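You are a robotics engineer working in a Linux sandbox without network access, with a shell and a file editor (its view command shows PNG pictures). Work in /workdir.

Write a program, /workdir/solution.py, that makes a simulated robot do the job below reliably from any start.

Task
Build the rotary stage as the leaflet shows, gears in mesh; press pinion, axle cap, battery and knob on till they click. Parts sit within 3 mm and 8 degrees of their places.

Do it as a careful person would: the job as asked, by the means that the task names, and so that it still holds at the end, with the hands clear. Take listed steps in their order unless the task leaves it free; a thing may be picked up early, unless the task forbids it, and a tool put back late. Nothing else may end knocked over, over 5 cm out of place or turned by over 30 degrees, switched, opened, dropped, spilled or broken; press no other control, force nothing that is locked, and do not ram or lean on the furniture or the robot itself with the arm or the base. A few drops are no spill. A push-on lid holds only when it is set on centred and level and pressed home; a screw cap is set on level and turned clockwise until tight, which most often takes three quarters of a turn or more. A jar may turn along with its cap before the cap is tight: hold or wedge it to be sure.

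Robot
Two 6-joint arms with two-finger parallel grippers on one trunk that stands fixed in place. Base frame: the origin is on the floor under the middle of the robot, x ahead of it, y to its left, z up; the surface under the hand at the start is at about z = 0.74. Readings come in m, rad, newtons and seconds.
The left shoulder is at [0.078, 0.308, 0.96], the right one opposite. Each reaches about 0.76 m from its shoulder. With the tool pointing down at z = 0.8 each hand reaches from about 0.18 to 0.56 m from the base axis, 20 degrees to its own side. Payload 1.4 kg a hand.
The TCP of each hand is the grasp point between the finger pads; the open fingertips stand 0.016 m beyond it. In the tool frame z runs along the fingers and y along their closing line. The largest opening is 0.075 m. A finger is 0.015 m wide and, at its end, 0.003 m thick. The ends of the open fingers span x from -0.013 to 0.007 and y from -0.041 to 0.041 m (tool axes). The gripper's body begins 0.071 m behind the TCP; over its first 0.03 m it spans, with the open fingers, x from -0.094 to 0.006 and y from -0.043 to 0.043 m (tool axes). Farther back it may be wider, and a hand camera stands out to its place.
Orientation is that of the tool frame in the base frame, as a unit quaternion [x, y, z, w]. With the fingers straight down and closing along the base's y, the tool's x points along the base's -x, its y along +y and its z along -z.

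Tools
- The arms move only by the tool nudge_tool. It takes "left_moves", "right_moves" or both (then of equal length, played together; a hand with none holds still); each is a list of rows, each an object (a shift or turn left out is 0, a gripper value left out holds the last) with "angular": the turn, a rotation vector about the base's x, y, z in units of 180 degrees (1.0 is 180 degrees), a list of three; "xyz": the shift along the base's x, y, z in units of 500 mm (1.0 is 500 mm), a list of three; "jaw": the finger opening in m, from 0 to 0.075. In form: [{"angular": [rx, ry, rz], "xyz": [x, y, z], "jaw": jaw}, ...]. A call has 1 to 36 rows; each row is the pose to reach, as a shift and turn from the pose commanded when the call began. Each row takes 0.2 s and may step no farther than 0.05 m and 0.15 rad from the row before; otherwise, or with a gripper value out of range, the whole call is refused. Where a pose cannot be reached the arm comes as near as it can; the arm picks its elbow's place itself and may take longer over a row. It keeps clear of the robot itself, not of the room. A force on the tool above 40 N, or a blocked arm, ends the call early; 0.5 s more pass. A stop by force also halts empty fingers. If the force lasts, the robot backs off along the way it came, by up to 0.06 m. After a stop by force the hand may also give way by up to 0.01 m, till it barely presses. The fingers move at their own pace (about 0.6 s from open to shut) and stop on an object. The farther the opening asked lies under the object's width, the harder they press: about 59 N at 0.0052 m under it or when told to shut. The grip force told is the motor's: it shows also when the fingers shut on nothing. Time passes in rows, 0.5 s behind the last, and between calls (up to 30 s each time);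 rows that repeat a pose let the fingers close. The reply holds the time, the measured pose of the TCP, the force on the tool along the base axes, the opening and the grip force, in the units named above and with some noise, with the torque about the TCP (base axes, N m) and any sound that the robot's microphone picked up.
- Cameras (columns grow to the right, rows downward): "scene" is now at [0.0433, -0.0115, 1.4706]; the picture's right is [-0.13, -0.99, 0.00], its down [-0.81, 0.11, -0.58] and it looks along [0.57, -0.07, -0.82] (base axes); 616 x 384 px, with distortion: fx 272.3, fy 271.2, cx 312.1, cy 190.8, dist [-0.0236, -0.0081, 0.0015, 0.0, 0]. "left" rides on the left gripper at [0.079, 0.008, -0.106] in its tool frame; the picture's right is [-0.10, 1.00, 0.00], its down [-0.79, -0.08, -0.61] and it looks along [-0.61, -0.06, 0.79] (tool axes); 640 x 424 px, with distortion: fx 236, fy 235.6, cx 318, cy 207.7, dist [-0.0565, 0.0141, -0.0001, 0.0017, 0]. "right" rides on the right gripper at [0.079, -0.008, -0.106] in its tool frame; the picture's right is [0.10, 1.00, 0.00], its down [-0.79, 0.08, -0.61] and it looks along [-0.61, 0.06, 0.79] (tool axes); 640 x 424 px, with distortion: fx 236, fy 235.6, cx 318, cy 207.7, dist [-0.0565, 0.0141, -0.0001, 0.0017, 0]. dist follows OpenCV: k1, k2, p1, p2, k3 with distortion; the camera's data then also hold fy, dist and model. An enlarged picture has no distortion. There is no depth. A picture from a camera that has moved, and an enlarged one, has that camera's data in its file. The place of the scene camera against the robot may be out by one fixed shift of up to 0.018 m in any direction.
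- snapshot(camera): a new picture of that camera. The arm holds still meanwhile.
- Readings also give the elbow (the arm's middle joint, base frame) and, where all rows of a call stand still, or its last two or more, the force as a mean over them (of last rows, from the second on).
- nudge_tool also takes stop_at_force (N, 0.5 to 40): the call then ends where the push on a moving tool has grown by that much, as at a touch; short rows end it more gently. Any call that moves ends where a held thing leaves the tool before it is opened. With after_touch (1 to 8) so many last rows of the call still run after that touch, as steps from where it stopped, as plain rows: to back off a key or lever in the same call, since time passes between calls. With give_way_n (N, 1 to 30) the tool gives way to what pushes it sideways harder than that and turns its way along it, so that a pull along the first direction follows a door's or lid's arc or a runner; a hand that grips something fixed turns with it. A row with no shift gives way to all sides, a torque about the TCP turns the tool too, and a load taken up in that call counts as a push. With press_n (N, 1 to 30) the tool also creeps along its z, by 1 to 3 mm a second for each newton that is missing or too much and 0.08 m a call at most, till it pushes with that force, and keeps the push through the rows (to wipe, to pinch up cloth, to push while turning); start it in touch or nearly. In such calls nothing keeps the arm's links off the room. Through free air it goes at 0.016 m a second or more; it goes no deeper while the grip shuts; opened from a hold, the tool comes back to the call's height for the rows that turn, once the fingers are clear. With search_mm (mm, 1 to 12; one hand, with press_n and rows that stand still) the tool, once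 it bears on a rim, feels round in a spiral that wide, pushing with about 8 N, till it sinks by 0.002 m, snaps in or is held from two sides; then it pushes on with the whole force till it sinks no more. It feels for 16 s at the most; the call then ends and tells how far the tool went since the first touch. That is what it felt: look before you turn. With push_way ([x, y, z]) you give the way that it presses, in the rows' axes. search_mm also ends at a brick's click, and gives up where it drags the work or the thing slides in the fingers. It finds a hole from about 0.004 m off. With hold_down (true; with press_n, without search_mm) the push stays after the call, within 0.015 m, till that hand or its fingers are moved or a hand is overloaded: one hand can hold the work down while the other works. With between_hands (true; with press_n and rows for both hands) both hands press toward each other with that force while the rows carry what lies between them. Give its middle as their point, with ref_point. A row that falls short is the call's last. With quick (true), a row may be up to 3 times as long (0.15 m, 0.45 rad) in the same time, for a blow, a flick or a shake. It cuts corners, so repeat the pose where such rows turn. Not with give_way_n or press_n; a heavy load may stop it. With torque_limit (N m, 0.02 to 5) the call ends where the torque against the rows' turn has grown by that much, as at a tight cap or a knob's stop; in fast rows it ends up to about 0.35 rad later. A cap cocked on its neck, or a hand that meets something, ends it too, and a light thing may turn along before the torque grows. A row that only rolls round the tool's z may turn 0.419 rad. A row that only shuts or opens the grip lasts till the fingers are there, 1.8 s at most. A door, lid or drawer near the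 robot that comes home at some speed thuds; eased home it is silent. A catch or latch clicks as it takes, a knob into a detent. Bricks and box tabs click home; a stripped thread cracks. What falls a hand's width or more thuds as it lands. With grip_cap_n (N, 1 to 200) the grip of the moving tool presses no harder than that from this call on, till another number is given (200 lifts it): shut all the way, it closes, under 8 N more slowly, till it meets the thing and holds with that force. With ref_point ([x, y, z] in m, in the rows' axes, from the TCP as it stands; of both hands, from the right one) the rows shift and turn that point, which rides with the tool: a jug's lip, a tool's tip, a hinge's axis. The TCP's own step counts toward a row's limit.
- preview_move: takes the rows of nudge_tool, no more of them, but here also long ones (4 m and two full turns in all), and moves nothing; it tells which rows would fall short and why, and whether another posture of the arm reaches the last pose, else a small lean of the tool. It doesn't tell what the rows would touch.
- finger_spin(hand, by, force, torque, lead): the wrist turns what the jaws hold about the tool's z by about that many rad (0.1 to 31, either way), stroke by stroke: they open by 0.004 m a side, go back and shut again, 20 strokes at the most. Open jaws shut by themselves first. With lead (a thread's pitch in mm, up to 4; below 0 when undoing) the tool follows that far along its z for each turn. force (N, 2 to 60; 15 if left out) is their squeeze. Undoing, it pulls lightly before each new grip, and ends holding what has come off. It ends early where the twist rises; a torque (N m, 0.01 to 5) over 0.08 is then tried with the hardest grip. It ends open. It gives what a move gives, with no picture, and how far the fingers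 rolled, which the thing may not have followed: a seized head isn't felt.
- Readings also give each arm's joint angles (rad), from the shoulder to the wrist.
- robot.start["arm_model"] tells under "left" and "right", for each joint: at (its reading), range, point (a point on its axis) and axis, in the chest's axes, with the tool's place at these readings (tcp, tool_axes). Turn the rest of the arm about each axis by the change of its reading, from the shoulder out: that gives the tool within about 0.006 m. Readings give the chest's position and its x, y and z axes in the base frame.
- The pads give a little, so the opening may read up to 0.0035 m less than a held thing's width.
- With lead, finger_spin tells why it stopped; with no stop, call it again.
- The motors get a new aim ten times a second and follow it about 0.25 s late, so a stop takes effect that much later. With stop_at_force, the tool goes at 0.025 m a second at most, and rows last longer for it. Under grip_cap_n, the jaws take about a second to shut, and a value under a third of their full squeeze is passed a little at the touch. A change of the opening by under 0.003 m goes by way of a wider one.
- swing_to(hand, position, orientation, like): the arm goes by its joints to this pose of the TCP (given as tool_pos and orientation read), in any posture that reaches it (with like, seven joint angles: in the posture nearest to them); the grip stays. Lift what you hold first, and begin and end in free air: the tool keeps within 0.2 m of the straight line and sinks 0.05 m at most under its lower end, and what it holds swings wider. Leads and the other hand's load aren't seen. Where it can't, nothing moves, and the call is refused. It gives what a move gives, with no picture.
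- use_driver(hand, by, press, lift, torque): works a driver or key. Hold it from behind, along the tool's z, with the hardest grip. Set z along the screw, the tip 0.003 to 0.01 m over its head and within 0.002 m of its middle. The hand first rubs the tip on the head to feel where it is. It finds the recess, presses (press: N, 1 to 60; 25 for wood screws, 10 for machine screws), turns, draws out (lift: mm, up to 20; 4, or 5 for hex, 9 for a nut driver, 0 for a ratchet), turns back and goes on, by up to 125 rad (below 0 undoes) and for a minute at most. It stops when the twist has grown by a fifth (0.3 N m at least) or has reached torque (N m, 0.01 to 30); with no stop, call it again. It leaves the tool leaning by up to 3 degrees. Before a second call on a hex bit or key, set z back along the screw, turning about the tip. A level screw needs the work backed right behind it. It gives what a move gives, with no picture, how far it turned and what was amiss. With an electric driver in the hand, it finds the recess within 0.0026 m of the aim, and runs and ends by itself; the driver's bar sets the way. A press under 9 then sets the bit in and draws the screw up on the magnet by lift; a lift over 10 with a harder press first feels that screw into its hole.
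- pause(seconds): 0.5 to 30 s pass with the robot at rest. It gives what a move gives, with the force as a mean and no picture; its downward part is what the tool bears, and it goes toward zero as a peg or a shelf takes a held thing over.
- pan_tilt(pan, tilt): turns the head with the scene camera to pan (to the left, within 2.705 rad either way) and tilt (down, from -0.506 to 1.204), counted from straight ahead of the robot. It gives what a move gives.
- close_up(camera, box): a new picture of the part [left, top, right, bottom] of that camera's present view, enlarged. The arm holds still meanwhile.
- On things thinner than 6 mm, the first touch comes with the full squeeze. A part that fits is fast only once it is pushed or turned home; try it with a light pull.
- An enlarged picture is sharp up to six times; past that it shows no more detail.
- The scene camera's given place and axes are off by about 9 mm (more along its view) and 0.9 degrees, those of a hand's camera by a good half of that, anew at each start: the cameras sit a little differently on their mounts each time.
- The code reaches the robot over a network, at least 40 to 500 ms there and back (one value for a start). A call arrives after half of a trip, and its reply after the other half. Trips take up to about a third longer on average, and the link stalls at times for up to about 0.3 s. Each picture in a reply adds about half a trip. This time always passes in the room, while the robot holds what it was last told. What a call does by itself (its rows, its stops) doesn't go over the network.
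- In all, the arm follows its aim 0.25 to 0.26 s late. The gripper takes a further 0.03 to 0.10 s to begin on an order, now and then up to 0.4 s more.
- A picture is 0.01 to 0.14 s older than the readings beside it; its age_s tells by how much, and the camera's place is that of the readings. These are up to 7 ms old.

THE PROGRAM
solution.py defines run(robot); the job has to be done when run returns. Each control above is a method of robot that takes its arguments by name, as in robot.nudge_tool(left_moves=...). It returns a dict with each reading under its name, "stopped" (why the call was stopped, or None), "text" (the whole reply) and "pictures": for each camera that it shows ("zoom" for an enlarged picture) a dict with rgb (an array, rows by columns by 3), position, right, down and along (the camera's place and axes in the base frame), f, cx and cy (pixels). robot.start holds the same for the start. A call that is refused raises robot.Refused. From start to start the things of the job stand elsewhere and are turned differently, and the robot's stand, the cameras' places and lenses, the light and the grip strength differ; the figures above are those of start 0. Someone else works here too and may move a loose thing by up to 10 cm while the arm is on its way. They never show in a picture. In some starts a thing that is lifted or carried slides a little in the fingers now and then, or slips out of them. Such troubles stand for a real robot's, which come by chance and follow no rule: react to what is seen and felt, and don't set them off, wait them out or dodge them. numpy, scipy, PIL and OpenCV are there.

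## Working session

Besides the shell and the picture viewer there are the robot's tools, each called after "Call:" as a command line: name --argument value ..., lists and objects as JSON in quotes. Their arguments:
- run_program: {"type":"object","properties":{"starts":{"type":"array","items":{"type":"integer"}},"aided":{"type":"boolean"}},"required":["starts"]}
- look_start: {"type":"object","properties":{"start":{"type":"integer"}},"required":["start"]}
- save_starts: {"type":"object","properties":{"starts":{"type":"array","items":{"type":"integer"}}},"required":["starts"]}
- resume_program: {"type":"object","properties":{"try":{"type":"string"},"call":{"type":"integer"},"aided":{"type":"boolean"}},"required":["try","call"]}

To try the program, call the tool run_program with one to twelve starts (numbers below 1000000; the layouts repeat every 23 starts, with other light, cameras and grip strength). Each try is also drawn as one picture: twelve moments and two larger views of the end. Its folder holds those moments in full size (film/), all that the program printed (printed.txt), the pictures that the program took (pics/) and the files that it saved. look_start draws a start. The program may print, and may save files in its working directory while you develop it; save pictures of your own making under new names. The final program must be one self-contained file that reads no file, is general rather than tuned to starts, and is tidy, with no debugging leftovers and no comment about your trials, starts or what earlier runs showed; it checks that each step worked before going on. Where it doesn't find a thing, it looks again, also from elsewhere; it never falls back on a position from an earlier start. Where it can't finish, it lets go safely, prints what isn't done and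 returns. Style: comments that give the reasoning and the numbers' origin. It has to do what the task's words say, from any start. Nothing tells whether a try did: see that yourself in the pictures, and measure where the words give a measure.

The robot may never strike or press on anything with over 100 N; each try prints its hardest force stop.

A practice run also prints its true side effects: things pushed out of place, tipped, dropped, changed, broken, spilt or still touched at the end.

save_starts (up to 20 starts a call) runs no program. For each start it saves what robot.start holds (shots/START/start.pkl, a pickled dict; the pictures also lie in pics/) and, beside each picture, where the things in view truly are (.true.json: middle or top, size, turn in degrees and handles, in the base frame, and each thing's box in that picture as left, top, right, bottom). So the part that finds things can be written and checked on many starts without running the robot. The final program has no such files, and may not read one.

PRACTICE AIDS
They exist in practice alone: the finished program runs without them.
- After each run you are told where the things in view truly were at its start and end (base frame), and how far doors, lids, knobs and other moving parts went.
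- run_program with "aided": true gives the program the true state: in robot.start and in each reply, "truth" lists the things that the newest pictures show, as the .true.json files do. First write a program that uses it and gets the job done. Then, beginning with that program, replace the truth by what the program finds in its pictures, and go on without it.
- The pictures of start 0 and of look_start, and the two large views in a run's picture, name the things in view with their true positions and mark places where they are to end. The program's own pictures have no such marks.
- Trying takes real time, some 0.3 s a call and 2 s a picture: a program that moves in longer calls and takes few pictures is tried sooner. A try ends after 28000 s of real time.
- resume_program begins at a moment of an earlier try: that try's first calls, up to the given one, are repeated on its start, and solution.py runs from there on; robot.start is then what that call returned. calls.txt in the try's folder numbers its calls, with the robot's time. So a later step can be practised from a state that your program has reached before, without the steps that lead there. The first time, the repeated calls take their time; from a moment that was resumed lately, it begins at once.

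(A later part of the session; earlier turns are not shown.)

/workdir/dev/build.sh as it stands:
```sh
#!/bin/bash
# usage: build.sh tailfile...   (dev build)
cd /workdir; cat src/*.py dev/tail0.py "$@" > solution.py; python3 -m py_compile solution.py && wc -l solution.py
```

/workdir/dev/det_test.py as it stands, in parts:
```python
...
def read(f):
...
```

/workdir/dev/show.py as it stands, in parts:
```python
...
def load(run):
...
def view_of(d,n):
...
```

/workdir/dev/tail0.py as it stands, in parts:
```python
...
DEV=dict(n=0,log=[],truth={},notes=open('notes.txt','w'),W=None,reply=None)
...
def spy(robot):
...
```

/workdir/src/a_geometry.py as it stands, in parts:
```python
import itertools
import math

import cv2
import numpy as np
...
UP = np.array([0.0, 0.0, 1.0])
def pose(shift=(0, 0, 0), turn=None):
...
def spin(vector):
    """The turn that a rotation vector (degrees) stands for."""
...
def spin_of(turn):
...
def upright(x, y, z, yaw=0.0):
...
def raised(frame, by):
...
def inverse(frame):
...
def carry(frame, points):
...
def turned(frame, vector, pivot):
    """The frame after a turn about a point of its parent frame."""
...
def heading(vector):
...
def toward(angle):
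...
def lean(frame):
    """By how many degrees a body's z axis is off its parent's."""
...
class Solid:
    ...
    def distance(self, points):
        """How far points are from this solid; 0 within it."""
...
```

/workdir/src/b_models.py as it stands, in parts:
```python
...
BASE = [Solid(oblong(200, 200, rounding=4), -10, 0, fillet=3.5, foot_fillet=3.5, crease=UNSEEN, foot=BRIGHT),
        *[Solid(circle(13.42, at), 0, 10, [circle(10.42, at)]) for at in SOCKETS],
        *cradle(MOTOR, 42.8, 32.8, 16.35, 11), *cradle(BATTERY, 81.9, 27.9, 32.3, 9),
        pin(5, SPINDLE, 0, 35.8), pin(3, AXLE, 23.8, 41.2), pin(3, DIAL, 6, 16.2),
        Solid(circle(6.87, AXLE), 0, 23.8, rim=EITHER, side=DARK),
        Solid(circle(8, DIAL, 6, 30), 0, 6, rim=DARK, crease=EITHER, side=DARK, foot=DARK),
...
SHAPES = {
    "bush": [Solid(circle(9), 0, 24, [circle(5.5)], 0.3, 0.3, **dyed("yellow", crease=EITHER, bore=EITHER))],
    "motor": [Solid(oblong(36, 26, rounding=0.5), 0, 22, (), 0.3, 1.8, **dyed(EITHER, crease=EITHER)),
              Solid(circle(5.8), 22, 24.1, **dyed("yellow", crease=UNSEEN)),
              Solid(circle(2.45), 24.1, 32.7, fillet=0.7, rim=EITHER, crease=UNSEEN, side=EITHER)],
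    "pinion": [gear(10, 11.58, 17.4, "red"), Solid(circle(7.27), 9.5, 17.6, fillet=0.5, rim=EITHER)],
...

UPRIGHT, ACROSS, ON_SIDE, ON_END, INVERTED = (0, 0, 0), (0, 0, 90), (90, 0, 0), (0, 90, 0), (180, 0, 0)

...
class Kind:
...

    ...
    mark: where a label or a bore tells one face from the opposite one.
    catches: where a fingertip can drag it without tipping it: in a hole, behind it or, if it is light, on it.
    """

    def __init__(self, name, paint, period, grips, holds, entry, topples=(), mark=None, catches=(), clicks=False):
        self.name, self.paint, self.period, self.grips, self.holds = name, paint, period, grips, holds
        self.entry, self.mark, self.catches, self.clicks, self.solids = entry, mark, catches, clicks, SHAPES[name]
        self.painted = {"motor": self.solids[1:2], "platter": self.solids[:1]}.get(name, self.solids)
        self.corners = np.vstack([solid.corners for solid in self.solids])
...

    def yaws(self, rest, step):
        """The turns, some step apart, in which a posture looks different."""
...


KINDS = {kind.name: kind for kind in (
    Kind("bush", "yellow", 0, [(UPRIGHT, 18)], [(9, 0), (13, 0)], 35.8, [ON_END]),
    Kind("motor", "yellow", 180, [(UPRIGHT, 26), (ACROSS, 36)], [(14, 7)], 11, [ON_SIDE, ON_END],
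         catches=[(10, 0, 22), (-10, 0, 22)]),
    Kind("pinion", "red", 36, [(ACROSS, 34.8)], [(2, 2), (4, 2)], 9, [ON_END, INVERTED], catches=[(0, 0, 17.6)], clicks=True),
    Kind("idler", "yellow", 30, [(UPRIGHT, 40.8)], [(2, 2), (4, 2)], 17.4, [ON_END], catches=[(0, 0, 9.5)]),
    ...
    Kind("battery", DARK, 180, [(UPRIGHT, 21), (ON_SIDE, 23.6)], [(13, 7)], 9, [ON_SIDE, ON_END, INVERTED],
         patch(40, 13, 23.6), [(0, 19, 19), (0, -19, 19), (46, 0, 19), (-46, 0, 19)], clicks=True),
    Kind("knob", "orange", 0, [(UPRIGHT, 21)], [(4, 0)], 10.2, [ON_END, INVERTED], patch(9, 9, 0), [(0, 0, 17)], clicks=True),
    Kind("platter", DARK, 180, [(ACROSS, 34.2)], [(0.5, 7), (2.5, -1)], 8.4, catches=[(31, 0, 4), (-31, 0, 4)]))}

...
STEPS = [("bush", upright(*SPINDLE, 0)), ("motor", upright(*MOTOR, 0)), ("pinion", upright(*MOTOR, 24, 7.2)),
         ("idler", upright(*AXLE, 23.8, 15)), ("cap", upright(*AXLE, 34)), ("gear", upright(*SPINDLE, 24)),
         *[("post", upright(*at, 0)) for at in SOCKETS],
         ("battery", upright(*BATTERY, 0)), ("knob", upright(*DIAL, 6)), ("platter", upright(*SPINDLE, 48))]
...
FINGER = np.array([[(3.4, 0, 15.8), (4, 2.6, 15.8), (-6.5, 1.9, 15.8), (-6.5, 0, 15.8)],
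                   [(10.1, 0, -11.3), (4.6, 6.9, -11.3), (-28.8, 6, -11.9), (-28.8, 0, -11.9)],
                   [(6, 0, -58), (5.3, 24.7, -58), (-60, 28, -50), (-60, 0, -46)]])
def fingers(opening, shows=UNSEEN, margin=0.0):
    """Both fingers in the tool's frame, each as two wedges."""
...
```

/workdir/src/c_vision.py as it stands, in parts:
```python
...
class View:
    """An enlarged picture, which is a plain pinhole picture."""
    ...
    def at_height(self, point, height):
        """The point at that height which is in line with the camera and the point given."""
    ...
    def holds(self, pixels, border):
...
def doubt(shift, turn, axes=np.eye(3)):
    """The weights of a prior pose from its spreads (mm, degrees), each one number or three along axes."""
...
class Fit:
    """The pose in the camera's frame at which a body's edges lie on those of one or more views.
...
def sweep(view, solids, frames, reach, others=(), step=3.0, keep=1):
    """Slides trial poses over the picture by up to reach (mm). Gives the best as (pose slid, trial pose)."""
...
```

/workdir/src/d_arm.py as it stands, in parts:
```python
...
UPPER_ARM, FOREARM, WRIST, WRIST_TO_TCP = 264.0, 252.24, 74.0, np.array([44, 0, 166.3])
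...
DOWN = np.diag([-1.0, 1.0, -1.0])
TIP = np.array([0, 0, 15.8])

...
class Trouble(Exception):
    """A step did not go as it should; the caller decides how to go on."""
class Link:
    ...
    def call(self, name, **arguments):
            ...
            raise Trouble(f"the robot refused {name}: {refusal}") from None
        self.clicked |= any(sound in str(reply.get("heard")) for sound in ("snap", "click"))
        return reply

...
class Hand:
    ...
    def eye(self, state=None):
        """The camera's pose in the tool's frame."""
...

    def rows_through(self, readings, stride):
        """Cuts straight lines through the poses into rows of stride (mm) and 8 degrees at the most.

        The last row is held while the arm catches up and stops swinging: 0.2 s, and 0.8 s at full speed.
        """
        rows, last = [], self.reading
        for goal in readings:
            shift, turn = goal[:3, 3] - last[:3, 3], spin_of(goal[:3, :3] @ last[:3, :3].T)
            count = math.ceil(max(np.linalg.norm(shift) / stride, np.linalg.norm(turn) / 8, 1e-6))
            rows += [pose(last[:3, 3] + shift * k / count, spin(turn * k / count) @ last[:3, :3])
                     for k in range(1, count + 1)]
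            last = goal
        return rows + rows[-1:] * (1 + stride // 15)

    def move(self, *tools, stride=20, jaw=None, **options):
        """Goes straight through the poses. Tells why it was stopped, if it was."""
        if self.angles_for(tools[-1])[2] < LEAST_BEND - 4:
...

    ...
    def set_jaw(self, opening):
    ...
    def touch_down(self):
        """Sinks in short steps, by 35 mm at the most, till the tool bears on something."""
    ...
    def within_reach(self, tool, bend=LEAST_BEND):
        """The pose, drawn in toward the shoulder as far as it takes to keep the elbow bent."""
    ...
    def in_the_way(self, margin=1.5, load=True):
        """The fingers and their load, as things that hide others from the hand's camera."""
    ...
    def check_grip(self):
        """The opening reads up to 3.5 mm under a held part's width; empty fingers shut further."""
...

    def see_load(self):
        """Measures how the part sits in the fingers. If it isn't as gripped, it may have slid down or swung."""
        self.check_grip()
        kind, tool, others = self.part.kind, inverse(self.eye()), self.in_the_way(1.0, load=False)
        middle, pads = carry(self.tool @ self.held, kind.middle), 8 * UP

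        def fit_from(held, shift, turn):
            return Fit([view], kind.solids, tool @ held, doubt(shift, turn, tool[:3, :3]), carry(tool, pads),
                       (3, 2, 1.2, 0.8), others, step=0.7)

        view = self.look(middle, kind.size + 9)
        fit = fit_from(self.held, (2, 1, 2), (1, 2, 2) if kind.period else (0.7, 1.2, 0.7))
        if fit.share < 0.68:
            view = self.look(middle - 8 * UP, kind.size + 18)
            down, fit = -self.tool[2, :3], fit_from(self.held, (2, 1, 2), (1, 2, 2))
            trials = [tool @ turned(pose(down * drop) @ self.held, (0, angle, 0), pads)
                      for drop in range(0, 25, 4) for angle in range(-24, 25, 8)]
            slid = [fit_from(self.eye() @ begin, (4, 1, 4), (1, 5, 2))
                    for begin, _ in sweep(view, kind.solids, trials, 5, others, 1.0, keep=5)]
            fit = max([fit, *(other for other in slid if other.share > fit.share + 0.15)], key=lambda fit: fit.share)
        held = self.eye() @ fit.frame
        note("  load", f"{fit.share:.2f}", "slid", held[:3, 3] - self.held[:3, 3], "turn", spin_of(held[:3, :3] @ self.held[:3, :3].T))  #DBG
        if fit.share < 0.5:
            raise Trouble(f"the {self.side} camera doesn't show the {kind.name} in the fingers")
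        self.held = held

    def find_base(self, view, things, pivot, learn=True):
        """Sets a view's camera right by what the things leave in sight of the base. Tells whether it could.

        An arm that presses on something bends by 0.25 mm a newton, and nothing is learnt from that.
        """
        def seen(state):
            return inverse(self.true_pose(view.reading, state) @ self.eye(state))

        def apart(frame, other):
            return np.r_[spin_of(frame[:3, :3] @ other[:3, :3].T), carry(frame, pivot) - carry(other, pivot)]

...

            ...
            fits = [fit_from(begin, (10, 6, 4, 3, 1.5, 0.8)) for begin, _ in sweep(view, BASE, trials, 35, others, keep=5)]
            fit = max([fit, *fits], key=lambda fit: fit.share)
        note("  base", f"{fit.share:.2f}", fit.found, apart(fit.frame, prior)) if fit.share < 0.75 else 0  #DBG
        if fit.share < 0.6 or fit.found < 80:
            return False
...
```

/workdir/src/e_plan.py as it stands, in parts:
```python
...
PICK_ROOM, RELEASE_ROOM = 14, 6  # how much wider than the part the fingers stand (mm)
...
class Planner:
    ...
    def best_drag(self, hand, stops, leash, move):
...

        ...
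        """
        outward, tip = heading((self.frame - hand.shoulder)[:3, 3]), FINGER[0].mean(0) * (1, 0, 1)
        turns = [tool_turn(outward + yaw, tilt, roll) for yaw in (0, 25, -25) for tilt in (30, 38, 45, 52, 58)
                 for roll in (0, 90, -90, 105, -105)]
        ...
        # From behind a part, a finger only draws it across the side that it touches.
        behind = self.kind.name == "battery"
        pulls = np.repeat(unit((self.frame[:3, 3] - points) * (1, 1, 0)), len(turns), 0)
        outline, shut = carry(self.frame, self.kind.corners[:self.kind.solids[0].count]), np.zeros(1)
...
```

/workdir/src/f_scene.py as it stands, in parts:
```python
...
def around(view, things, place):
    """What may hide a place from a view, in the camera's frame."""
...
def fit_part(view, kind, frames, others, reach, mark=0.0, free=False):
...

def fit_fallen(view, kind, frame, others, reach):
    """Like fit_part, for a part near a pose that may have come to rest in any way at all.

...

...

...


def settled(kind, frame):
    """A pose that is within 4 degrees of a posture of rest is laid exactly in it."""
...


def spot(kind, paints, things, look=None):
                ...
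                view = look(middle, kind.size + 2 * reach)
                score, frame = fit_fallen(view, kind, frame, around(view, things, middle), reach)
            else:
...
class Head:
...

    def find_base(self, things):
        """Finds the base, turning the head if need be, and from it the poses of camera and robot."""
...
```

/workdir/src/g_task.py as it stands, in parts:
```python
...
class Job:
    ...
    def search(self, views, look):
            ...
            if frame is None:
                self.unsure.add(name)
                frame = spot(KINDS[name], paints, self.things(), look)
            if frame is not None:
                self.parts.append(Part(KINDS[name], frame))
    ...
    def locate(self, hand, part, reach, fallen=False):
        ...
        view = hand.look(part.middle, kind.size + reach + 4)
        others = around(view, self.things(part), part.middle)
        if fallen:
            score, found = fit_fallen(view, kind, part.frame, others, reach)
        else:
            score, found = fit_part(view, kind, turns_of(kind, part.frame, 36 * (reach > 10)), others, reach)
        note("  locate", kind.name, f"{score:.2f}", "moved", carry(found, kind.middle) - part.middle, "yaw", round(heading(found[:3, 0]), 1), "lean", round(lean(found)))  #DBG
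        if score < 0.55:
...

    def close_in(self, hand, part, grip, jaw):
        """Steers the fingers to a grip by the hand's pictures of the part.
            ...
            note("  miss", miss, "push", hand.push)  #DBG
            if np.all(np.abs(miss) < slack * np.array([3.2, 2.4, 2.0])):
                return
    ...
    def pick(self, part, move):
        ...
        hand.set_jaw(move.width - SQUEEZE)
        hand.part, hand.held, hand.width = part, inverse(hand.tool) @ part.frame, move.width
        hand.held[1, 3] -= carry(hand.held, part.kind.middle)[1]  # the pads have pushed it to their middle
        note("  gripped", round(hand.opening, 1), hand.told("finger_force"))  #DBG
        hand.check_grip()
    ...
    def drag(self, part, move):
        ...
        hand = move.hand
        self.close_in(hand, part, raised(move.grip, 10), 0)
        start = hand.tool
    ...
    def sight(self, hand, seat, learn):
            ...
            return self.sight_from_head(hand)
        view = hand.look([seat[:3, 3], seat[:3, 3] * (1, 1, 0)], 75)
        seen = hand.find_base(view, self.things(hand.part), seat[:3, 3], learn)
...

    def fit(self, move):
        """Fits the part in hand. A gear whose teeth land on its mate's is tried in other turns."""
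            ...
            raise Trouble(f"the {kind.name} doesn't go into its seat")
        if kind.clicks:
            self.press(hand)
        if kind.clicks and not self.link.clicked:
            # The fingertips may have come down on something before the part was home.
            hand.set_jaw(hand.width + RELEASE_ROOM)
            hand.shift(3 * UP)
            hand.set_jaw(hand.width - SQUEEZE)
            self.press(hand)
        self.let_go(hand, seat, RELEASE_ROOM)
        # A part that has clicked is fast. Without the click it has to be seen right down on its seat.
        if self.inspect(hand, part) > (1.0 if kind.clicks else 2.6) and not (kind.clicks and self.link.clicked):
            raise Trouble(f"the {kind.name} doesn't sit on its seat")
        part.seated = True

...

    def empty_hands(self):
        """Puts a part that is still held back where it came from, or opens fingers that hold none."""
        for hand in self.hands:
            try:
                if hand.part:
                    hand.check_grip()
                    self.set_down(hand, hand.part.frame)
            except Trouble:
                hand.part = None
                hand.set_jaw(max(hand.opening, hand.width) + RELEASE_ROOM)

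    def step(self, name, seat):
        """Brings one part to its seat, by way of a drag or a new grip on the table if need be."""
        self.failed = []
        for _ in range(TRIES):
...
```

```bash
cd /workdir; awk -F'[][]' '$2>=316 && $2<=336' runs/018_start71/notes.txt | grep -v "truth-est\|  at \|inspect\|press" | cut -c1-150; cd dev; python3 - <<'E'
import pickle,numpy as np
L=pickle.load(open('/workdir/runs/018_start71/log.pkl','rb'))['log']
last=None
for n,(name,k,r) in enumerate(L):
    for t in r.get('truth',[]) if r.get('pictures') else []:
        if t['name']=='stage battery' and (last is None or np.linalg.norm(np.array(t['centre'])-last)>.004) and n<345: print(n,t['centre'],t['yaw']);last=np.array(t['centre'])
E
python3 t16.py 018_start71 right 323 324 | cut -c1-150; cd ..; grep -h "miss" runs/018*/notes.txt | awk '{n=substr($1,2,length($1)-2); if(n-p==2) {print "   again",$0} p=n}' | cut -c1-80 | head -20; grep -h "miss" runs/018*/notes.txt | wc -l; grep -n "distance(" src/*.py
```

```text
[322] battery right tilt 38 width 0 cost 5.6 goal [   4.3 -119.9    0. ] 8 angles [  -3.5   67.1   48.5   26.6    4.1 -100.9]
[325]   locate battery 0.31 moved [  4.6 -20.9   0.6] yaw 20.5 lean 1
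[325] TROUBLE the right camera doesn't show the battery where it was 
[333]    postures [(0.67, 88), (1.19, 2), (0.65, 92), (0.23, 89), (0.99, 178), (1.09, 2), (0.89, 178)]
[333]   survey battery [243.2 188.8 -13.7] yaw 21 lean 0
[333] battery right tilt 30 width 0 cost 5.0 goal [ 10.  -89.4   0. ] 6 angles [ 9.8 64.9 46.5 38.6 -1.  86.8]
[336]    postures [(0.91, 1), (0.88, 1), (0.48, 91), (0.33, 90), (0.68, 179), (0.86, 4), (0.86, 4)]
[336]   locate battery 0.91 moved [-0.2 -4.1  1.1] yaw 21.2 lean 1
[336] battery right tilt 30 width 0 cost 5.0 goal [ 10.  -89.4   0. ] 6 angles [   0.6   63.3   50.8   36.1    3.5 -100.3]
0 [0.69, -0.292, 0.752] 109.0
325 [0.654, -0.247, 0.752] 111.0
323 from [ 222.4 -549.7 1011.6] [-57.4   5.9  76.5  87.    1.5   2.7]
    row [ 704.7 -284.7  847.3] [  -3.5   59.3   45.9   36.9    4.1 -100.9]
    row [ 704.9 -284.7  806.2] [  -3.5   63.1   48.1   30.8    4.1 -100.9]
    row [ 704.9 -284.7  806.2] [  -3.5   63.1   48.1   30.8    4.1 -100.9]
    row [ 704.9 -284.7  806.2] [  -3.5   63.1   48.1   30.8    4.1 -100.9]
    row [ 704.9 -284.7  806.2] [  -3.5   63.1   48.1   30.8    4.1 -100.9]
   got [ 704.5 -284.8  807.6] [ -3.6  63.1   0.   61.4  17.7  85.7 100.4] [-3.0, 0.7, 1.4] [0.0, 0.06, 0.02] t 590.2 {'stopped': None, "right joints a
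324 from [ 704.5 -284.8  807.6] [  -3.6   63.2   47.5   31.7    4.4 -100.4]
    row [ 704.5 -284.8  807.6] [  -3.6   63.2   47.5   31.7    4.4 -100.4]
   got [ 704.5 -284.8  807.5] [ -3.6  63.2   0.   61.4  17.7  85.7 100.4] [-3.0, 0.2, 1.4] [0.01, 0.07, 0.0] t 591.2 {'stopped': None, "right joints a
   again [73]   miss [ 1.1  2.9 -0.7] push 1.2
   again [148]   miss [-0.2  1.   1.7] push 0.9
   again [409]   miss [-1.1  1.1  1.1] push 2.1
   again [503]   miss [-0.8  1.4  2.8] push -0.9
   again [505]   miss [ 3.3 -0.1 -5.5] push -0.1
   again [345]   miss [-3.   0.  -2.2] push 1.0
   again [117]   miss [0.1 1.7 0.3] push -1.2
   again [146]   miss [-0.7  1.4 -0.9] push -1.9
   again [401]   miss [-0.1 -3.1  3.9] push -1.6
   again [403]   miss [ 0.2  2.1 -1.5] push -1.5
   again [434]   miss [-1.6  1.3 -0.9] push -2.3
68
src/a_geometry.py:194:    def distance(self, points):
```

```bash
cd /workdir; cat > dev/ed.py <<'E'
def sub(p,a,b,n=1):
    p='/workdir/src/'+p;s=open(p).read();assert s.count(a)>=1,(p,a);open(p,'w').write(s.replace(a,b) if n==0 else s.replace(a,b,n))
def between(p,a,b,new):
    p='/workdir/src/'+p;s=open(p).read();i=s.index(a);j=s.index(b,i+1) if b else len(s);open(p,'w').write(s[:i]+new+s[j:])
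E
cd dev; python3 - <<'E'
from ed import *
p='d_arm.py'
sub(p,'''        self.clicked |= any(sound in str(reply.get("heard")) for sound in ("snap", "click"))
''','''        # A catch snaps as it takes and pops as it lets go; what is heard last holds.
        for sound in re.findall("snap|click|pop", str(reply.get("heard"))):
            self.clicked = sound != "pop"
''')
sub('a_geometry.py',"import math\n","import math\nimport re\n")
between(p,'    def rows_through(','    def move(','''    def rows_through(self, readings, stride):
        """Cuts straight lines through the poses into rows of 8 degrees and, for TCP and wrist, stride (mm) at most.

        The last row is held while the arm catches up and stops swinging: 0.2 s, and 0.8 s at full speed.
        """
        rows, last, points = [], self.reading, [np.zeros(3), -WRIST_TO_TCP - WRIST * UP]
        for goal in readings:
            shift, turn = goal[:3, 3] - last[:3, 3], spin_of(goal[:3, :3] @ last[:3, :3].T)
            far = np.linalg.norm(carry(goal, points) - carry(last, points), axis=1).max()
            count = math.ceil(max(far / stride, np.linalg.norm(turn) / 8, 1e-6))
            rows += [pose(last[:3, 3] + shift * k / count, spin(turn * k / count) @ last[:3, :3])
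                     for k in range(1, count + 1)]
            last = goal
        return rows + rows[-1:] * (1 + stride // 15)

''')
between(p,'    def see_load(','    def find_base(','''    def see_load(self):
        """Measures how the part sits in the fingers. If it isn't as gripped, it may have slid down or swung.

        What lies behind it can hide or mimic its edges, so in doubt a picture from higher up is taken too.
        """
        kind, tool, pads, views = self.part.kind, inverse(self.eye()), 8 * UP, []

        def fit_from(held, views, slide, swing):
            # The pads leave it free only in their own plane; teeth also roll between them.
            axes = views[-1].camera[:3, :3].T @ spin(UP * heading(self.tool[:3, 1]))
            weights = doubt((0.6, slide, slide), (swing, 0.4, 2 if 0 < kind.period < 180 else 0.4), axes)
            return Fit(views, kind.solids, tool @ held, weights, carry(tool, pads), (3, 2, 1.2, 0.8), others, step=0.7)

        for rise in (0, 25):
            if rise:
                self.shift(rise * UP)
            self.check_grip()
            views.append(self.look(carry(self.tool @ self.held, kind.middle) - 6 * UP, kind.size + 16))
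            others = self.in_the_way(1.0, load=False)
            fit = fit_from(self.held, views[-1:], 2, 1.5)
            if fit.share > 0.7:
                break
        else:
            trials = [tool @ turned(pose(-self.tool[2, :3] * drop) @ self.held, (0, angle, 0), pads)
                      for drop in range(0, 25, 4) for angle in range(-24, 25, 8)]
            slid = [fit_from(self.eye() @ begin, views, 4, 5)
                    for view in views for begin, _ in sweep(view, kind.solids, trials, 5, others, 1.0, keep=3)]
            fit = fit_from(self.held, views, 2, 1.5)
            fit = max([fit, *(other for other in slid if other.share > fit.share + 0.15)], key=lambda fit: fit.share)
        held = self.eye() @ fit.frame
        note("  load", f"{fit.share:.2f}", "slid", held[:3, 3] - self.held[:3, 3], "turn", spin_of(held[:3, :3] @ self.held[:3, :3].T), "views", len(views))  #DBG
        if fit.share < 0.5:
            raise Trouble(f"the {self.side} camera doesn't show the {kind.name} in the fingers")
        self.held = held

''')
sub(p,'''            fit = max([fit, *fits], key=lambda fit: fit.share)
        note("  base"''','''            fit = max([fit, *(other for other in fits if other.share > max(0.6, fit.share))], key=lambda fit: fit.share)
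        note("  base"''')
sub(p,"        if fit.share < 0.6 or fit.found < 80:","        if fit.share < 0.5 or fit.found < 80:")

p='f_scene.py'
between(p,'def fit_fallen(','def settled(','''def gaps(points, things):
    """How far each point is from the base or the nearest of the things."""
    return np.min([solid.distance(carry(inverse(frame), points))
                   for solids, frame in [(BASE, np.eye(4)), *things] for solid in solids], 0)


def fit_fallen(view, kind, frame, things, reach):
    """Like fit_part, for a part near a pose that may have come to rest in any way at all.

    One picture tells little of depth, so the likelier cases get a lead: a part that fell onto its seat over
    one that lies flat, and that over one that leans. In a tie, the pose given holds. A part can't lie
    within another thing, nor lean where there is nothing to lean on.
    """
    middle, skin = carry(frame, kind.middle), kind.corners[::1 + len(kind.corners) // 60]
    others, core = around(view, things, middle), np.linspace(skin, kind.middle, 5)[1:3].reshape(-1, 3)

    def moved(posture):
        inner = carry(posture, kind.middle)
        return pose(view.at_height(middle, inner[2]) - inner) @ posture

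    def lying(frames, lead=0.0):
        score, found = fit_part(view, kind, frames, others, reach, mark=0.2)
        return score + lead - 0.3 * (np.mean(gaps(carry(found, core), things) == 0) > 0.03), found

    def leaning(frame, pivot):
        tilts = [(0, 0), *itertools.product((12, 24), range(0, 360, 45))]
        frames = [turned(frame, tilt * toward(way), carry(frame, pivot)) for tilt, way in tilts]
        score, found = fit_part(view, kind, frames, others, 5, mark=0.2, free=True)
        return score - 0.1, found

    results = [lying(turns_of(kind, frame, 36), 0.03)]
    for rest, level in itertools.product(kind.rests, levels(kind, middle)):
        results.append(lying([moved(upright(0, 0, level, yaw) @ rest) for yaw in kind.yaws(rest, 12)]))
    results += [leaning(found, kind.middle) for _, found in sorted(results, key=lambda result: -result[0])[:2]
                if gaps(carry(found, skin), things).min() < 5]
    for name, seat in STEPS:
        if name == kind.name and np.linalg.norm((moved(seat) - seat)[:3, 3]) < reach + 8:
            score, found = fit_part(view, kind, turns_of(kind, seat, 36), others, 4, mark=0.2)
            results += [(score + 0.1 * (np.linalg.norm((found - seat)[:2, 3]) < 3), found), leaning(seat, -5 * UP)]
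    note("   postures", [(round(float(score), 2), round(lean(found))) for score, found in results])  #DBG
    return max(results, key=lambda result: result[0])


''')
sub(p,"score, frame = fit_fallen(view, kind, frame, around(view, things, middle), reach)","score, frame = fit_fallen(view, kind, frame, things, reach)")

p='g_task.py'
sub(p,'''        others = around(view, self.things(part), part.middle)
        if fallen:
            score, found = fit_fallen(view, kind, part.frame, others, reach)
        else:
''','''        if fallen:
            score, found = fit_fallen(view, kind, part.frame, self.things(part), reach)
        else:
            others = around(view, self.things(part), part.middle)
''')
sub(p,"    def close_in(self, hand, part, grip, jaw):","    def close_in(self, hand, part, grip, jaw, height_slack=2.0):")
sub(p,"np.array([3.2, 2.4, 2.0])","np.array([3.2, 2.4, height_slack])")
sub(p,"self.close_in(hand, part, raised(move.grip, 10), 0)","self.close_in(hand, part, raised(move.grip, 10), 0, height_slack=5)")
sub(p,'''        hand.part, hand.held, hand.width = part, inverse(hand.tool) @ part.frame, move.width
        hand.held[1, 3] -= carry(hand.held, part.kind.middle)[1]  # the pads have pushed it to their middle
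''','''        # The pads push the part to their middle and square it with themselves.
        held, meant, middle = inverse(hand.tool) @ part.frame, move.grip[:3, :3].T, part.kind.middle
        turn = spin(spin_of(held[:3, :3] @ meant.T) * (0, 1, 0)) @ meant
        hand.part, hand.held, hand.width = part, pose(carry(held, middle) * (1, 0, 1) - turn @ middle, turn), move.width
''')
sub(p,'''hand.look([seat[:3, 3], seat[:3, 3] * (1, 1, 0)], 75)''','''hand.look([seat[:3, 3], seat[:3, 3] * (1, 1, 0)], 85)''',0)
between(p,'        if kind.clicks:\n            self.press(hand)','        part.seated = True','''        if kind.clicks:
            self.press(hand)
        self.let_go(hand, seat, RELEASE_ROOM)
        off = self.inspect(hand, part)
        for _ in range(2):
            if kind.clicks and not self.link.clicked and off < 8:
                self.tamp(hand, part)
                off = self.inspect(hand, part)
        # A part that has clicked is fast. Without the click it has to be seen right down on its seat.
        if off > (0.6 if kind.clicks else 2.6) and not (kind.clicks and self.link.clicked):
            raise Trouble(f"the {kind.name} doesn't sit on its seat")
''')
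sub(p,'''    def fit(self, move):''','''    def tamp(self, hand, part):
        """Presses a part home with the shut fingertips on its top, which can't cock it as a grip may."""
        hand.shift(carry(part.frame, UP * (part.kind.height + 10)) - carry(hand.tool, SHUT_TIP), stride=8, jaw=0)
        hand.touch_down()
        self.press(hand)
        note("  tamped", self.link.clicked, carry(hand.tool, SHUT_TIP) - carry(part.frame, UP * part.kind.height))  #DBG
        hand.shift(25 * UP, stride=10)
        hand.set_jaw(hand.width + PICK_ROOM)

    def fit(self, move):''')
between(p,'    def empty_hands(','    def step(','''    def empty_hands(self):
        """Puts a part that is still held back where it came from, and tells whether there was one."""
        for hand in self.hands:
            try:
                if hand.part:
                    hand.check_grip()
                    self.set_down(hand, hand.part.frame)
                    return True
            except Trouble:
                hand.part = None
                hand.set_jaw(max(hand.opening, hand.width) + RELEASE_ROOM)
        return False

''')
sub(p,'''                self.unsure.add(name)
                self.empty_hands()
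''','''                if not self.empty_hands():
                    self.unsure.add(name)
''')
sub('d_arm.py',"TIP = np.array([0, 0, 15.8])","TIP, SHUT_TIP = np.array([0, 0, 15.8]), FINGER[0].mean(0) * (1, 0, 1)")
p='e_plan.py'
sub(p,'''        outward, tip = heading((self.frame - hand.shoulder)[:3, 3]), FINGER[0].mean(0) * (1, 0, 1)
''','''        outward = heading((self.frame - hand.shoulder)[:3, 3])
        # The fingers widen from the tip, so in a window it is their middle 7 mm up that has to be centred.
        tip = SHUT_TIP - (2.2, 0, 7) * np.array(self.kind.hook == THROUGH)
''')
sub(p,'''        behind = self.kind.name == "battery"
''','''        behind = self.kind.hook == BEHIND
''')
p='b_models.py'
sub(p,'''    catches: where a fingertip can drag it without tipping it: in a hole, behind it or, if it is light, on it.
''','''    catches: where a fingertip can drag it without tipping it; hook tells whether that presses on it,
    catches behind it, or reaches through it and presses on its block.
''')
sub(p,"topples=(), mark=None, catches=(), clicks=False):","topples=(), mark=None, catches=(), hook=ON, clicks=False):")
sub(p,"        self.entry, self.mark, self.catches, self.clicks, self.solids = entry, mark, catches, clicks, SHAPES[name]\n","        self.entry, self.mark, self.catches, self.hook, self.clicks = entry, mark, catches, hook, clicks\n        self.solids = SHAPES[name]\n")
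sub(p,"(46, 0, 19), (-46, 0, 19)], clicks=True)","(46, 0, 19), (-46, 0, 19)], BEHIND, clicks=True)")
sub(p,"catches=[(31, 0, 4), (-31, 0, 4)]","catches=[(31, 0, 6), (-31, 0, 6)], hook=THROUGH")
sub(p,"UPRIGHT, ACROSS, ON_SIDE","ON, BEHIND, THROUGH = range(3)\nUPRIGHT, ACROSS, ON_SIDE")
E
cat > t20.py <<'E'
"""fit_fallen offline: t20.py RUN kind call reach x y z lean yaw (seated things up to the kind are assumed)"""
from show import *
import time
note=print
d,L=load(sys.argv[1]);kind=KINDS[sys.argv[2]];n=int(sys.argv[3]);a=list(map(float,sys.argv[4:]))
v=View(view_of(d,n));v.camera=L['cams'][n]
if v.camera[2,3]>500: v.height_doubt=.7
things=[(KINDS[k].solids,s) for k,s in STEPS[:int(a[6])]]
import common;common.note=print
t=time.time();score,found=fit_fallen(v,kind,upright(*a[1:4],a[5])@pose(turn=spin((0,a[4],0))),things,a[0]);print(score,found[:3,3],lean(found),heading(found[:3,2]),time.time()-t)
E
python3 t20.py 018_start74 post 330 10 48.4 -57.6 10.2 90 105 8; python3 t20.py 018_start74 post 333 25 48.4 -57.6 10.2 90 105 8;  python3 t20.py 018_start74 post 335 25 46.8 -52 0 0 0 8
```

```text
   postures [(0.93, 90), (-0.05, 0), (0.92, 90), (0.81, 91), (0.79, 91), (0.27, 0), (0.85, 28)]
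0.9262264150943397 [ 48.45 -57.69  10.39] 89.91830407394325 104.73641157003146 1.204841136932373
   postures [(0.53, 90), (0.32, 0), (0.15, 90), (0.63, 37), (0.65, 25), (0.72, 1), (0.64, 24)]
0.725 [ 46.6  -50.99   0.27] 0.653487942018371 -153.07753326722406 2.0095109939575195
   postures [(0.35, 1), (0.32, 1), (0.52, 90), (0.5, 96), (0.71, 17), (0.6, 1), (0.83, 27)]
0.8320388349514564 [ 46.26 -51.98   2.08] 26.608940064320436 125.72609572603318 1.6472365856170654
```

```bash
cd /workdir/dev; python3 - <<'E'
from ed import *
p='f_scene.py'
sub(p,"np.linspace(skin, kind.middle, 5)[1:3].reshape(-1, 3)","np.linspace(skin, kind.middle, 9)[2:7].reshape(-1, 3)")
sub(p,"== 0) > 0.03), found","== 0) > 0.01), found")
sub(p,"0.1 * (np.linalg.norm((found - seat)[:2, 3]) < 3), found)","0.1 * (score > 0.7 and np.linalg.norm((found - seat)[:2, 3]) < 3), found)")
E
python3 t20.py 018_start74 post 330 10 48.4 -57.6 10.2 90 105 8; python3 t20.py 018_start74 post 333 25 48.4 -57.6 10.2 90 105 8
cat > tail_drop.py <<'E'
# drop injection: the parts named are let fall once (from the height given) right after the pick; steps before FIRST are skipped
DROPS=dict(post=60,bush=70,battery=50,knob=60,cap=60,pinion=60,motor=60,idler=60)
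def _run(robot):
    robot=spy(robot);job=Job(robot);DEV['cap']=1000;pick=job.pick;left=dict(DROPS)
    def dropping(part,move):
        pick(part,move);hand=move.hand
        if part.kind.name in left:
            h=left.pop(part.kind.name);tool=hand.tool
            hand.shift(UP*20)
            tool=hand.tool;side=tool[:3,1];tilt=180-lean(tool)
            hand.move(hand.within_reach(turned(tool,side*(-55 if tilt<15 else 55)*np.sign(np.cross(side,tool[:3,2])@(tool[:3,3]-hand.shoulder[:3,3]))*-1*SIGN,tool[:3,3])),stride=20)
            hand.set_jaw(hand.width+20);note('DROPPED',part.kind.name,180-lean(hand.tool));hand.shift(UP*30)
            raise Trouble('dropped')
    job.pick=dropping
    for name,seat in STEPS:
        if name in ONLY: job.step(name,seat)
    print('done')
SIGN=1
E
cd ..; dev/build.sh
```

```text
   postures [(0.63, 90), (-0.05, 0), (0.62, 90), (0.81, 91), (0.79, 91), (0.27, 0), (0.85, 28)]
0.8466666666666667 [ 48.61 -45.52  -8.57] 28.041891357983754 123.02273735149586 1.2792387008666992
   postures [(0.53, 90), (0.32, 0), (0.15, 90), (0.63, 37), (0.65, 25), (0.62, 1), (0.64, 24)]
0.6472527472527473 [ 49.77 -53.92  -6.59] 25.434327357942617 125.37090571818908 1.5244619846343994
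1899 solution.py
```

Call:
run_program --starts '[92,79,72,84]' --aided true

```text
start 92: the program ran to its end; ended at 792 s after 495 calls; force stops 0; side effects: none; picture: runs/019_start92/film.png
truly, at the start (base frame, m): roller post middle [0.63, 0.14, 0.764], turned -64.0 degrees; roller post middle [0.622, 0.21, 0.764], turned -38.0 degrees; roller post middle [0.418, 0.05, 0.764], turned 88.0 degrees; brass bush middle [0.471, 0.072, 0.752], turned -160.0 degrees; gear motor middle [0.645, -0.221, 0.756], turned 33.0 degrees; yellow idler gear middle [0.42, -0.473, 0.745], turned -40.0 degrees; blue drive gear middle [0.373, -0.362, 0.752], turned -147.0 degrees; stage platter middle [0.718, 0.006, 0.759], turned -111.0 degrees; red pinion middle [0.352, -0.252, 0.749], turned -120.0 degrees; axle cap middle [0.274, -0.094, 0.746], turned -44.0 degrees; stage battery middle [0.255, -0.32, 0.752], turned -20.0 degrees; speed knob middle [0.233, -0.182, 0.748], turned -50.0 degrees; stage base middle [0.469, -0.122, 0.767], turned -135.0 degrees
truly, at the end (base frame, m): roller post middle [0.399, -0.119, 0.776], turned -144.0 degrees; roller post middle [0.514, -0.175, 0.776], turned -152.0 degrees; brass bush middle [0.469, -0.122, 0.764], turned 92.0 degrees; gear motor middle [0.423, -0.165, 0.768], turned 45.0 degrees; yellow idler gear middle [0.454, -0.175, 0.781], turned 44.0 degrees; blue drive gear middle [0.469, -0.122, 0.788], turned 91.0 degrees; stage platter middle [0.47, -0.123, 0.799], turned -136.0 degrees; red pinion middle [0.423, -0.165, 0.785], turned 153.0 degrees; stage battery middle [0.436, -0.05, 0.764], turned 45.0 degrees; speed knob middle [0.357, -0.122, 0.767], turned 101.0 degrees; gelatin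 box middle [0.016, -0.716, 0.755], turned -127.0 degrees; bouillon box middle [-0.058, -0.642, 0.756], turned -141.0 degrees
the right camera doesn't show the battery where it was; looking again
The rotary stage is built.

start 79: the program ran to its end; ended at 785 s after 465 calls; force stops 0; side effects: none; picture: runs/019_start79/film.png
truly, at the start (base frame, m): roller post middle [0.497, 0.069, 0.764], turned -47.0 degrees; roller post middle [0.593, 0.077, 0.764], turned 13.0 degrees; roller post middle [0.69, 0.203, 0.764], turned -129.0 degrees; brass bush middle [0.634, 0.185, 0.752], turned -118.0 degrees; gear motor middle [0.223, -0.328, 0.756], turned -138.0 degrees; yellow idler gear middle [0.355, -0.205, 0.745], turned 168.0 degrees; blue drive gear middle [0.55, -0.392, 0.752], turned -24.0 degrees; stage platter middle [0.751, 0.025, 0.759], turned -126.0 degrees; red pinion middle [0.453, 0.003, 0.749], turned -86.0 degrees; axle cap middle [0.302, -0.233, 0.746], turned -122.0 degrees; stage battery middle [0.342, -0.449, 0.752], turned -141.0 degrees; speed knob middle [0.428, -0.24, 0.748], turned -93.0 degrees; stage base middle [0.539, -0.122, 0.767], turned -135.0 degrees
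truly, at the end (base frame, m): roller post middle [0.585, -0.176, 0.776], turned -68.0 degrees; roller post middle [0.569, -0.059, 0.776], turned 43.0 degrees; roller post middle [0.469, -0.119, 0.776], turned 152.0 degrees; brass bush middle [0.54, -0.123, 0.764], turned -117.0 degrees; gear motor middle [0.494, -0.165, 0.768], turned 45.0 degrees; yellow idler gear middle [0.525, -0.175, 0.781], turned -164.0 degrees; blue drive gear middle [0.54, -0.122, 0.788], turned 151.0 degrees; stage platter middle [0.751, 0.025, 0.759], turned -126.0 degrees; red pinion middle [0.494, -0.165, 0.785], turned -27.0 degrees; axle cap middle [0.525, -0.175, 0.792], turned 126.0 degrees; stage battery middle [0.507, -0.05, 0.764], turned -135.0 degrees; speed knob middle [0.428, -0.122, 0.767], turned 17.0 degrees; gelatin box middle [0.087, -0.716, 0.755], turned -127.0 degrees; bouillon box middle [0.013, -0.642, 0.756], turned -141.0 degrees; beech test block middle [-0.058, -0.571, 0.757], turned -130.0 degrees
no hand can get at the platter; looking again
no hand can get at the platter; looking again
no hand can get at the platter; looking again
no hand can get at the platter; looking again
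no hand can get at the platter; looking again
no hand can get at the platter; looking again
no hand can get at the platter; looking again
no hand can get at the platter; looking again
no hand can get at the platter; looking again
no hand can get at the platter; looking again
gave up on the platter. Not fitted: platter

start 72: the program ran to its end; ended at 807 s after 519 calls; force stops 0; side effects: none; picture: runs/019_start72/film.png
truly, at the start (base frame, m): roller post middle [0.366, 0.209, 0.764], turned 36.0 degrees; roller post middle [0.35, 0.273, 0.764], turned -36.0 degrees; roller post middle [0.621, 0.089, 0.764], turned -165.0 degrees; brass bush middle [0.484, 0.376, 0.752], turned -75.0 degrees; gear motor middle [0.419, 0.168, 0.756], turned -141.0 degrees; yellow idler gear middle [0.336, -0.233, 0.745], turned -159.0 degrees; blue drive gear middle [0.633, -0.304, 0.752], turned -90.0 degrees; stage platter middle [0.558, 0.244, 0.759], turned -93.0 degrees; red pinion middle [0.484, -0.159, 0.749], turned 110.0 degrees; axle cap middle [0.378, -0.151, 0.746], turned 136.0 degrees; stage battery middle [0.63, -0.035, 0.752], turned 81.0 degrees; speed knob middle [0.49, -0.218, 0.748], turned 122.0 degrees; platter rest middle [0.558, 0.244, 0.75], turned -103.0 degrees; stage base middle [0.468, -0.005, 0.767], turned -90.0 degrees; beech test block middle [0.363, -0.745, 0.757], turned -85.0 degrees; bouillon box middle [0.463, -0.745, 0.756], turned -96.0 degrees
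truly, at the end (base frame, m): roller post middle [0.538, -0.011, 0.776], turned 116.0 degrees; roller post middle [0.444, 0.06, 0.776], turned -6.0 degrees; roller post middle [0.416, -0.052, 0.776], turned 155.0 degrees; brass bush middle [0.468, -0.005, 0.764], turned 85.0 degrees; gear motor middle [0.466, -0.067, 0.768], turned -90.0 degrees; yellow idler gear middle [0.495, -0.052, 0.781], turned 120.0 degrees; blue drive gear middle [0.468, -0.005, 0.788], turned -105.0 degrees; stage platter middle [0.468, -0.005, 0.799], turned -90.0 degrees; red pinion middle [0.466, -0.067, 0.785], turned 126.0 degrees; axle cap middle [0.495, -0.052, 0.792], turned 7.0 degrees; stage battery middle [0.394, 0.023, 0.764], turned 90.0 degrees; speed knob middle [0.389, -0.084, 0.767], turned 71.0 degrees; beech test block middle [0.363, -0.745, 0.757], turned -85.0 degrees; bouillon box middle [0.463, -0.745, 0.756], turned -96.0 degrees
the right arm doesn't reach that far; looking again
the right camera doesn't show the battery where it was; looking again
The rotary stage is built.

start 84: the program ran to its end; ended at 1006 s after 522 calls; force stops 0; side effects: none; picture: runs/019_start84/film.png
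truly, at the start (base frame, m): roller post middle [0.256, 0.546, 0.764], turned 14.0 degrees; roller post middle [0.359, 0.518, 0.764], turned 150.0 degrees; roller post middle [0.278, 0.271, 0.764], turned 81.0 degrees; brass bush middle [0.305, 0.566, 0.752], turned 161.0 degrees; gear motor middle [0.602, 0.344, 0.756], turned 116.0 degrees; yellow idler gear middle [0.3, 0.045, 0.745], turned -86.0 degrees; blue drive gear middle [0.445, -0.123, 0.752], turned 91.0 degrees; stage platter middle [0.506, 0.496, 0.759], turned -69.0 degrees; red pinion middle [0.432, 0.008, 0.749], turned -144.0 degrees; axle cap middle [0.639, 0.005, 0.746], turned -54.0 degrees; stage battery middle [0.596, 0.162, 0.752], turned 67.0 degrees; speed knob middle [0.331, 0.404, 0.748], turned -37.0 degrees; platter rest middle [0.506, 0.496, 0.75], turned -79.0 degrees; stage base middle [0.418, 0.245, 0.767], turned -90.0 degrees
truly, at the end (base frame, m): roller post middle [0.488, 0.239, 0.776], turned -64.0 degrees; roller post middle [0.394, 0.311, 0.776], turned 90.0 degrees; roller post middle [0.366, 0.199, 0.776], turned 11.0 degrees; brass bush middle [0.418, 0.245, 0.764], turned 80.0 degrees; gear motor middle [0.416, 0.182, 0.768], turned 90.0 degrees; yellow idler gear middle [0.445, 0.198, 0.781], turned -60.0 degrees; blue drive gear middle [0.418, 0.245, 0.788], turned 44.0 degrees; stage platter middle [0.418, 0.245, 0.799], turned -90.0 degrees; red pinion middle [0.416, 0.182, 0.785], turned -162.0 degrees; axle cap middle [0.445, 0.198, 0.792], turned -35.0 degrees; stage battery middle [0.344, 0.273, 0.764], turned -89.0 degrees; speed knob middle [0.339, 0.166, 0.767], turned -106.0 degrees; beech test block middle [0.313, -0.495, 0.757], turned -85.0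 degrees; bouillon box middle [0.413, -0.495, 0.756], turned -96.0 degrees; brown carton left bottom flap middle [0.323, -0.695, 0.748], turned to 0.0 degrees (shut 90.0, open 0.0); brown carton front bottom flap middle [0.319, -0.73, 0.742], turned to 0.0 degrees (shut 90.0, open 0.0)
truly, parts that move: brown carton left bottom flap turns from 90 (shut) to 0 (open) degrees: 0 at the start, 0 to 0 on the way, 0 at the end; brown carton front bottom flap turns from 90 (shut) to 0 (open) degrees: 0 at the start, 0 to 0 on the way, 0 at the end
the left camera doesn't show the battery where it was; looking again
the left camera doesn't show the battery where it was; looking again
The rotary stage is built.
```

```bash
cd /workdir; sed -i "s/inspect \\\\w+|base/inspect (?!pinion 0.00|idler 0.00)\\\\w+|base/" dev/summ.py; python3 dev/summ.py 019
```

```text
== 019_start72 [519] The rotary stage is built.
      [158] cap right tilt 10 width 16 cost 0.6 sights 11
      [203] gear right tilt 27 width 32 cost 0.6 sights 7
   [336] battery right tilt 38 width 0 cost 6.4 goal [ 18.  -41.2   0. ] 3 angles [  19.8   67.3   48.2   28.2    2.1 -100.9]
   [362] battery right tilt 50 width 21 cost 4.1 goal [-28. -74.   0.] lean 0 angles [15.4 76.6 23.4 64.4 47.2 68.1]
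   [371] TROUBLE the right arm doesn't reach that far 
   [379] battery right tilt 50 width 21 cost 5.8 goal [-28. -74.   0.] lean 0 angles [15.4 76.2 24.  64.  47.2 68. ]
   [382] battery right tilt 50 width 21 cost 6.0 goal [-28. -74.   0.] lean 0 angles [15.4 76.5 23.6 64.3 47.2 68.2]
   [388]   locate battery 0.49 moved [ 2.6  0.8 -3.2] yaw 0.5 lean 1
   [388] TROUBLE the right camera doesn't show the battery where it was 
   [396] battery right tilt 30 width 0 cost 6.5 goal [173.5 -22.3   0. ] 10 angles [ 21.6  67.4  40.6  46.4  12.8 -65. ]
   [399] battery right tilt 30 width 0 cost 6.5 goal [173.5 -22.3   0. ] 10 angles [ 21.6  67.5  40.7  46.2  12.8 -65. ]
      [426] battery right tilt 10 width 21 cost 0.1 sights 8
   END all seated phases [-7, -15, 0] base moved 0
== 019_start79 [465] gave up on the platter. Not fitted: platter
      [64] motor right tilt 20 width 36 cost 0.3 sights 8
      [197] gear right tilt 10 width 32 cost 0.1 sights 9
      [237] post right tilt 27 width 20 cost 0.5 sights 8
   [411] TROUBLE no hand can get at the platter 
   [417] TROUBLE no hand can get at the platter 
   [423] TROUBLE no hand can get at the platter 
   [429] TROUBLE no hand can get at the platter 
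   [435] TROUBLE no hand can get at the platter 
   [441] TROUBLE no hand can get at the platter 
   [447] TROUBLE no hand can get at the platter 
   [453] TROUBLE no hand can get at the platter 
   [459] TROUBLE no hand can get at the platter 
   [465] TROUBLE no hand can get at the platter 
      [373] knob right tilt 0 width 21 cost 0.0 sights 8
   END ['stage platter [-253.   45.  -40.] tilt 0 yaw 9'] phases [-7, -14, 1] base moved 1
== 019_start84 [522] The rotary stage is built.
      [30] bush left tilt 0 width 18 cost 0.6 sights 8
   [89]    !! nudge_tool stopped in row 4 (left hand): the force on the tool changed by as much as was asked; the commanded pose now lies on the row's line, as far along as the tool got
      [99] pinion left tilt 0 width 34.8 cost 0.0 sights 11
   [237]    !! nudge_tool stopped in row 5 (left hand): the force on the tool changed by as much as was asked; the commanded pose now lies on the row's line, as far along as the tool got
      [205] gear left tilt 27 width 32 cost 0.5 sights 11
      [248] post left tilt 0 width 20 cost 0.0 sights 7
      [313] post left tilt 0 width 20 cost 0.0 sights 8
   [351] battery left tilt 30 width 0 cost 4.5 goal [-11.4 -43.5   0. ] 3 angles [-19.7  54.4  67.7  27.6   2.1 -85.8]
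   [382]   locate battery 0.43 moved [  4.  -11.1  -1.6] yaw 177.1 lean 0
   [382] TROUBLE the left camera doesn't show the battery where it was 
   [393]   locate battery 0.40 moved [  1.5 -14.2  -3.6] yaw 177.7 lean 0
   [393] TROUBLE the left camera doesn't show the battery where it was 
      [404] battery left tilt 27 width 21 cost 0.8 sights 20
   [517]    !! nudge_tool stopped in row 4 (left hand): the force on the tool changed by as much as was asked; the commanded pose now lies on the row's line, as far along as the tool got
   END all seated phases [-7, -15, -1] base moved 0
== 019_start92 [495] The rotary stage is built.
      [29] bush right tilt 20 width 18 cost 0.9 sights 9
   [87]    !! nudge_tool stopped in row 5 (right hand): the force on the tool changed by as much as was asked; the commanded pose now lies on the row's line, as far along as the tool got
      [228] post right tilt 0 width 20 cost 0.0 sights 9
      [300] post left tilt 38 width 20 cost 1.0 sights 7
   [364]   locate battery 0.00 moved [0. 0. 0.] yaw 12.4 lean 0
   [364] TROUBLE the right camera doesn't show the battery where it was 
      [408] knob right tilt 20 width 21 cost 0.3 sights 7
   [445] platter right tilt 45 width 0 cost 7.9 goal [ 18.3 -38.3   0. ] 2 angles [ 27.4  74.9  36.6  20.9  -1.6 102.1]
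   [489]    !! nudge_tool stopped in row 4 (left hand): the force on the tool changed by as much as was asked; the commanded pose now lies on the row's line, as far along as the tool got
   END all seated phases [-7, 14, 1] base moved 0
```

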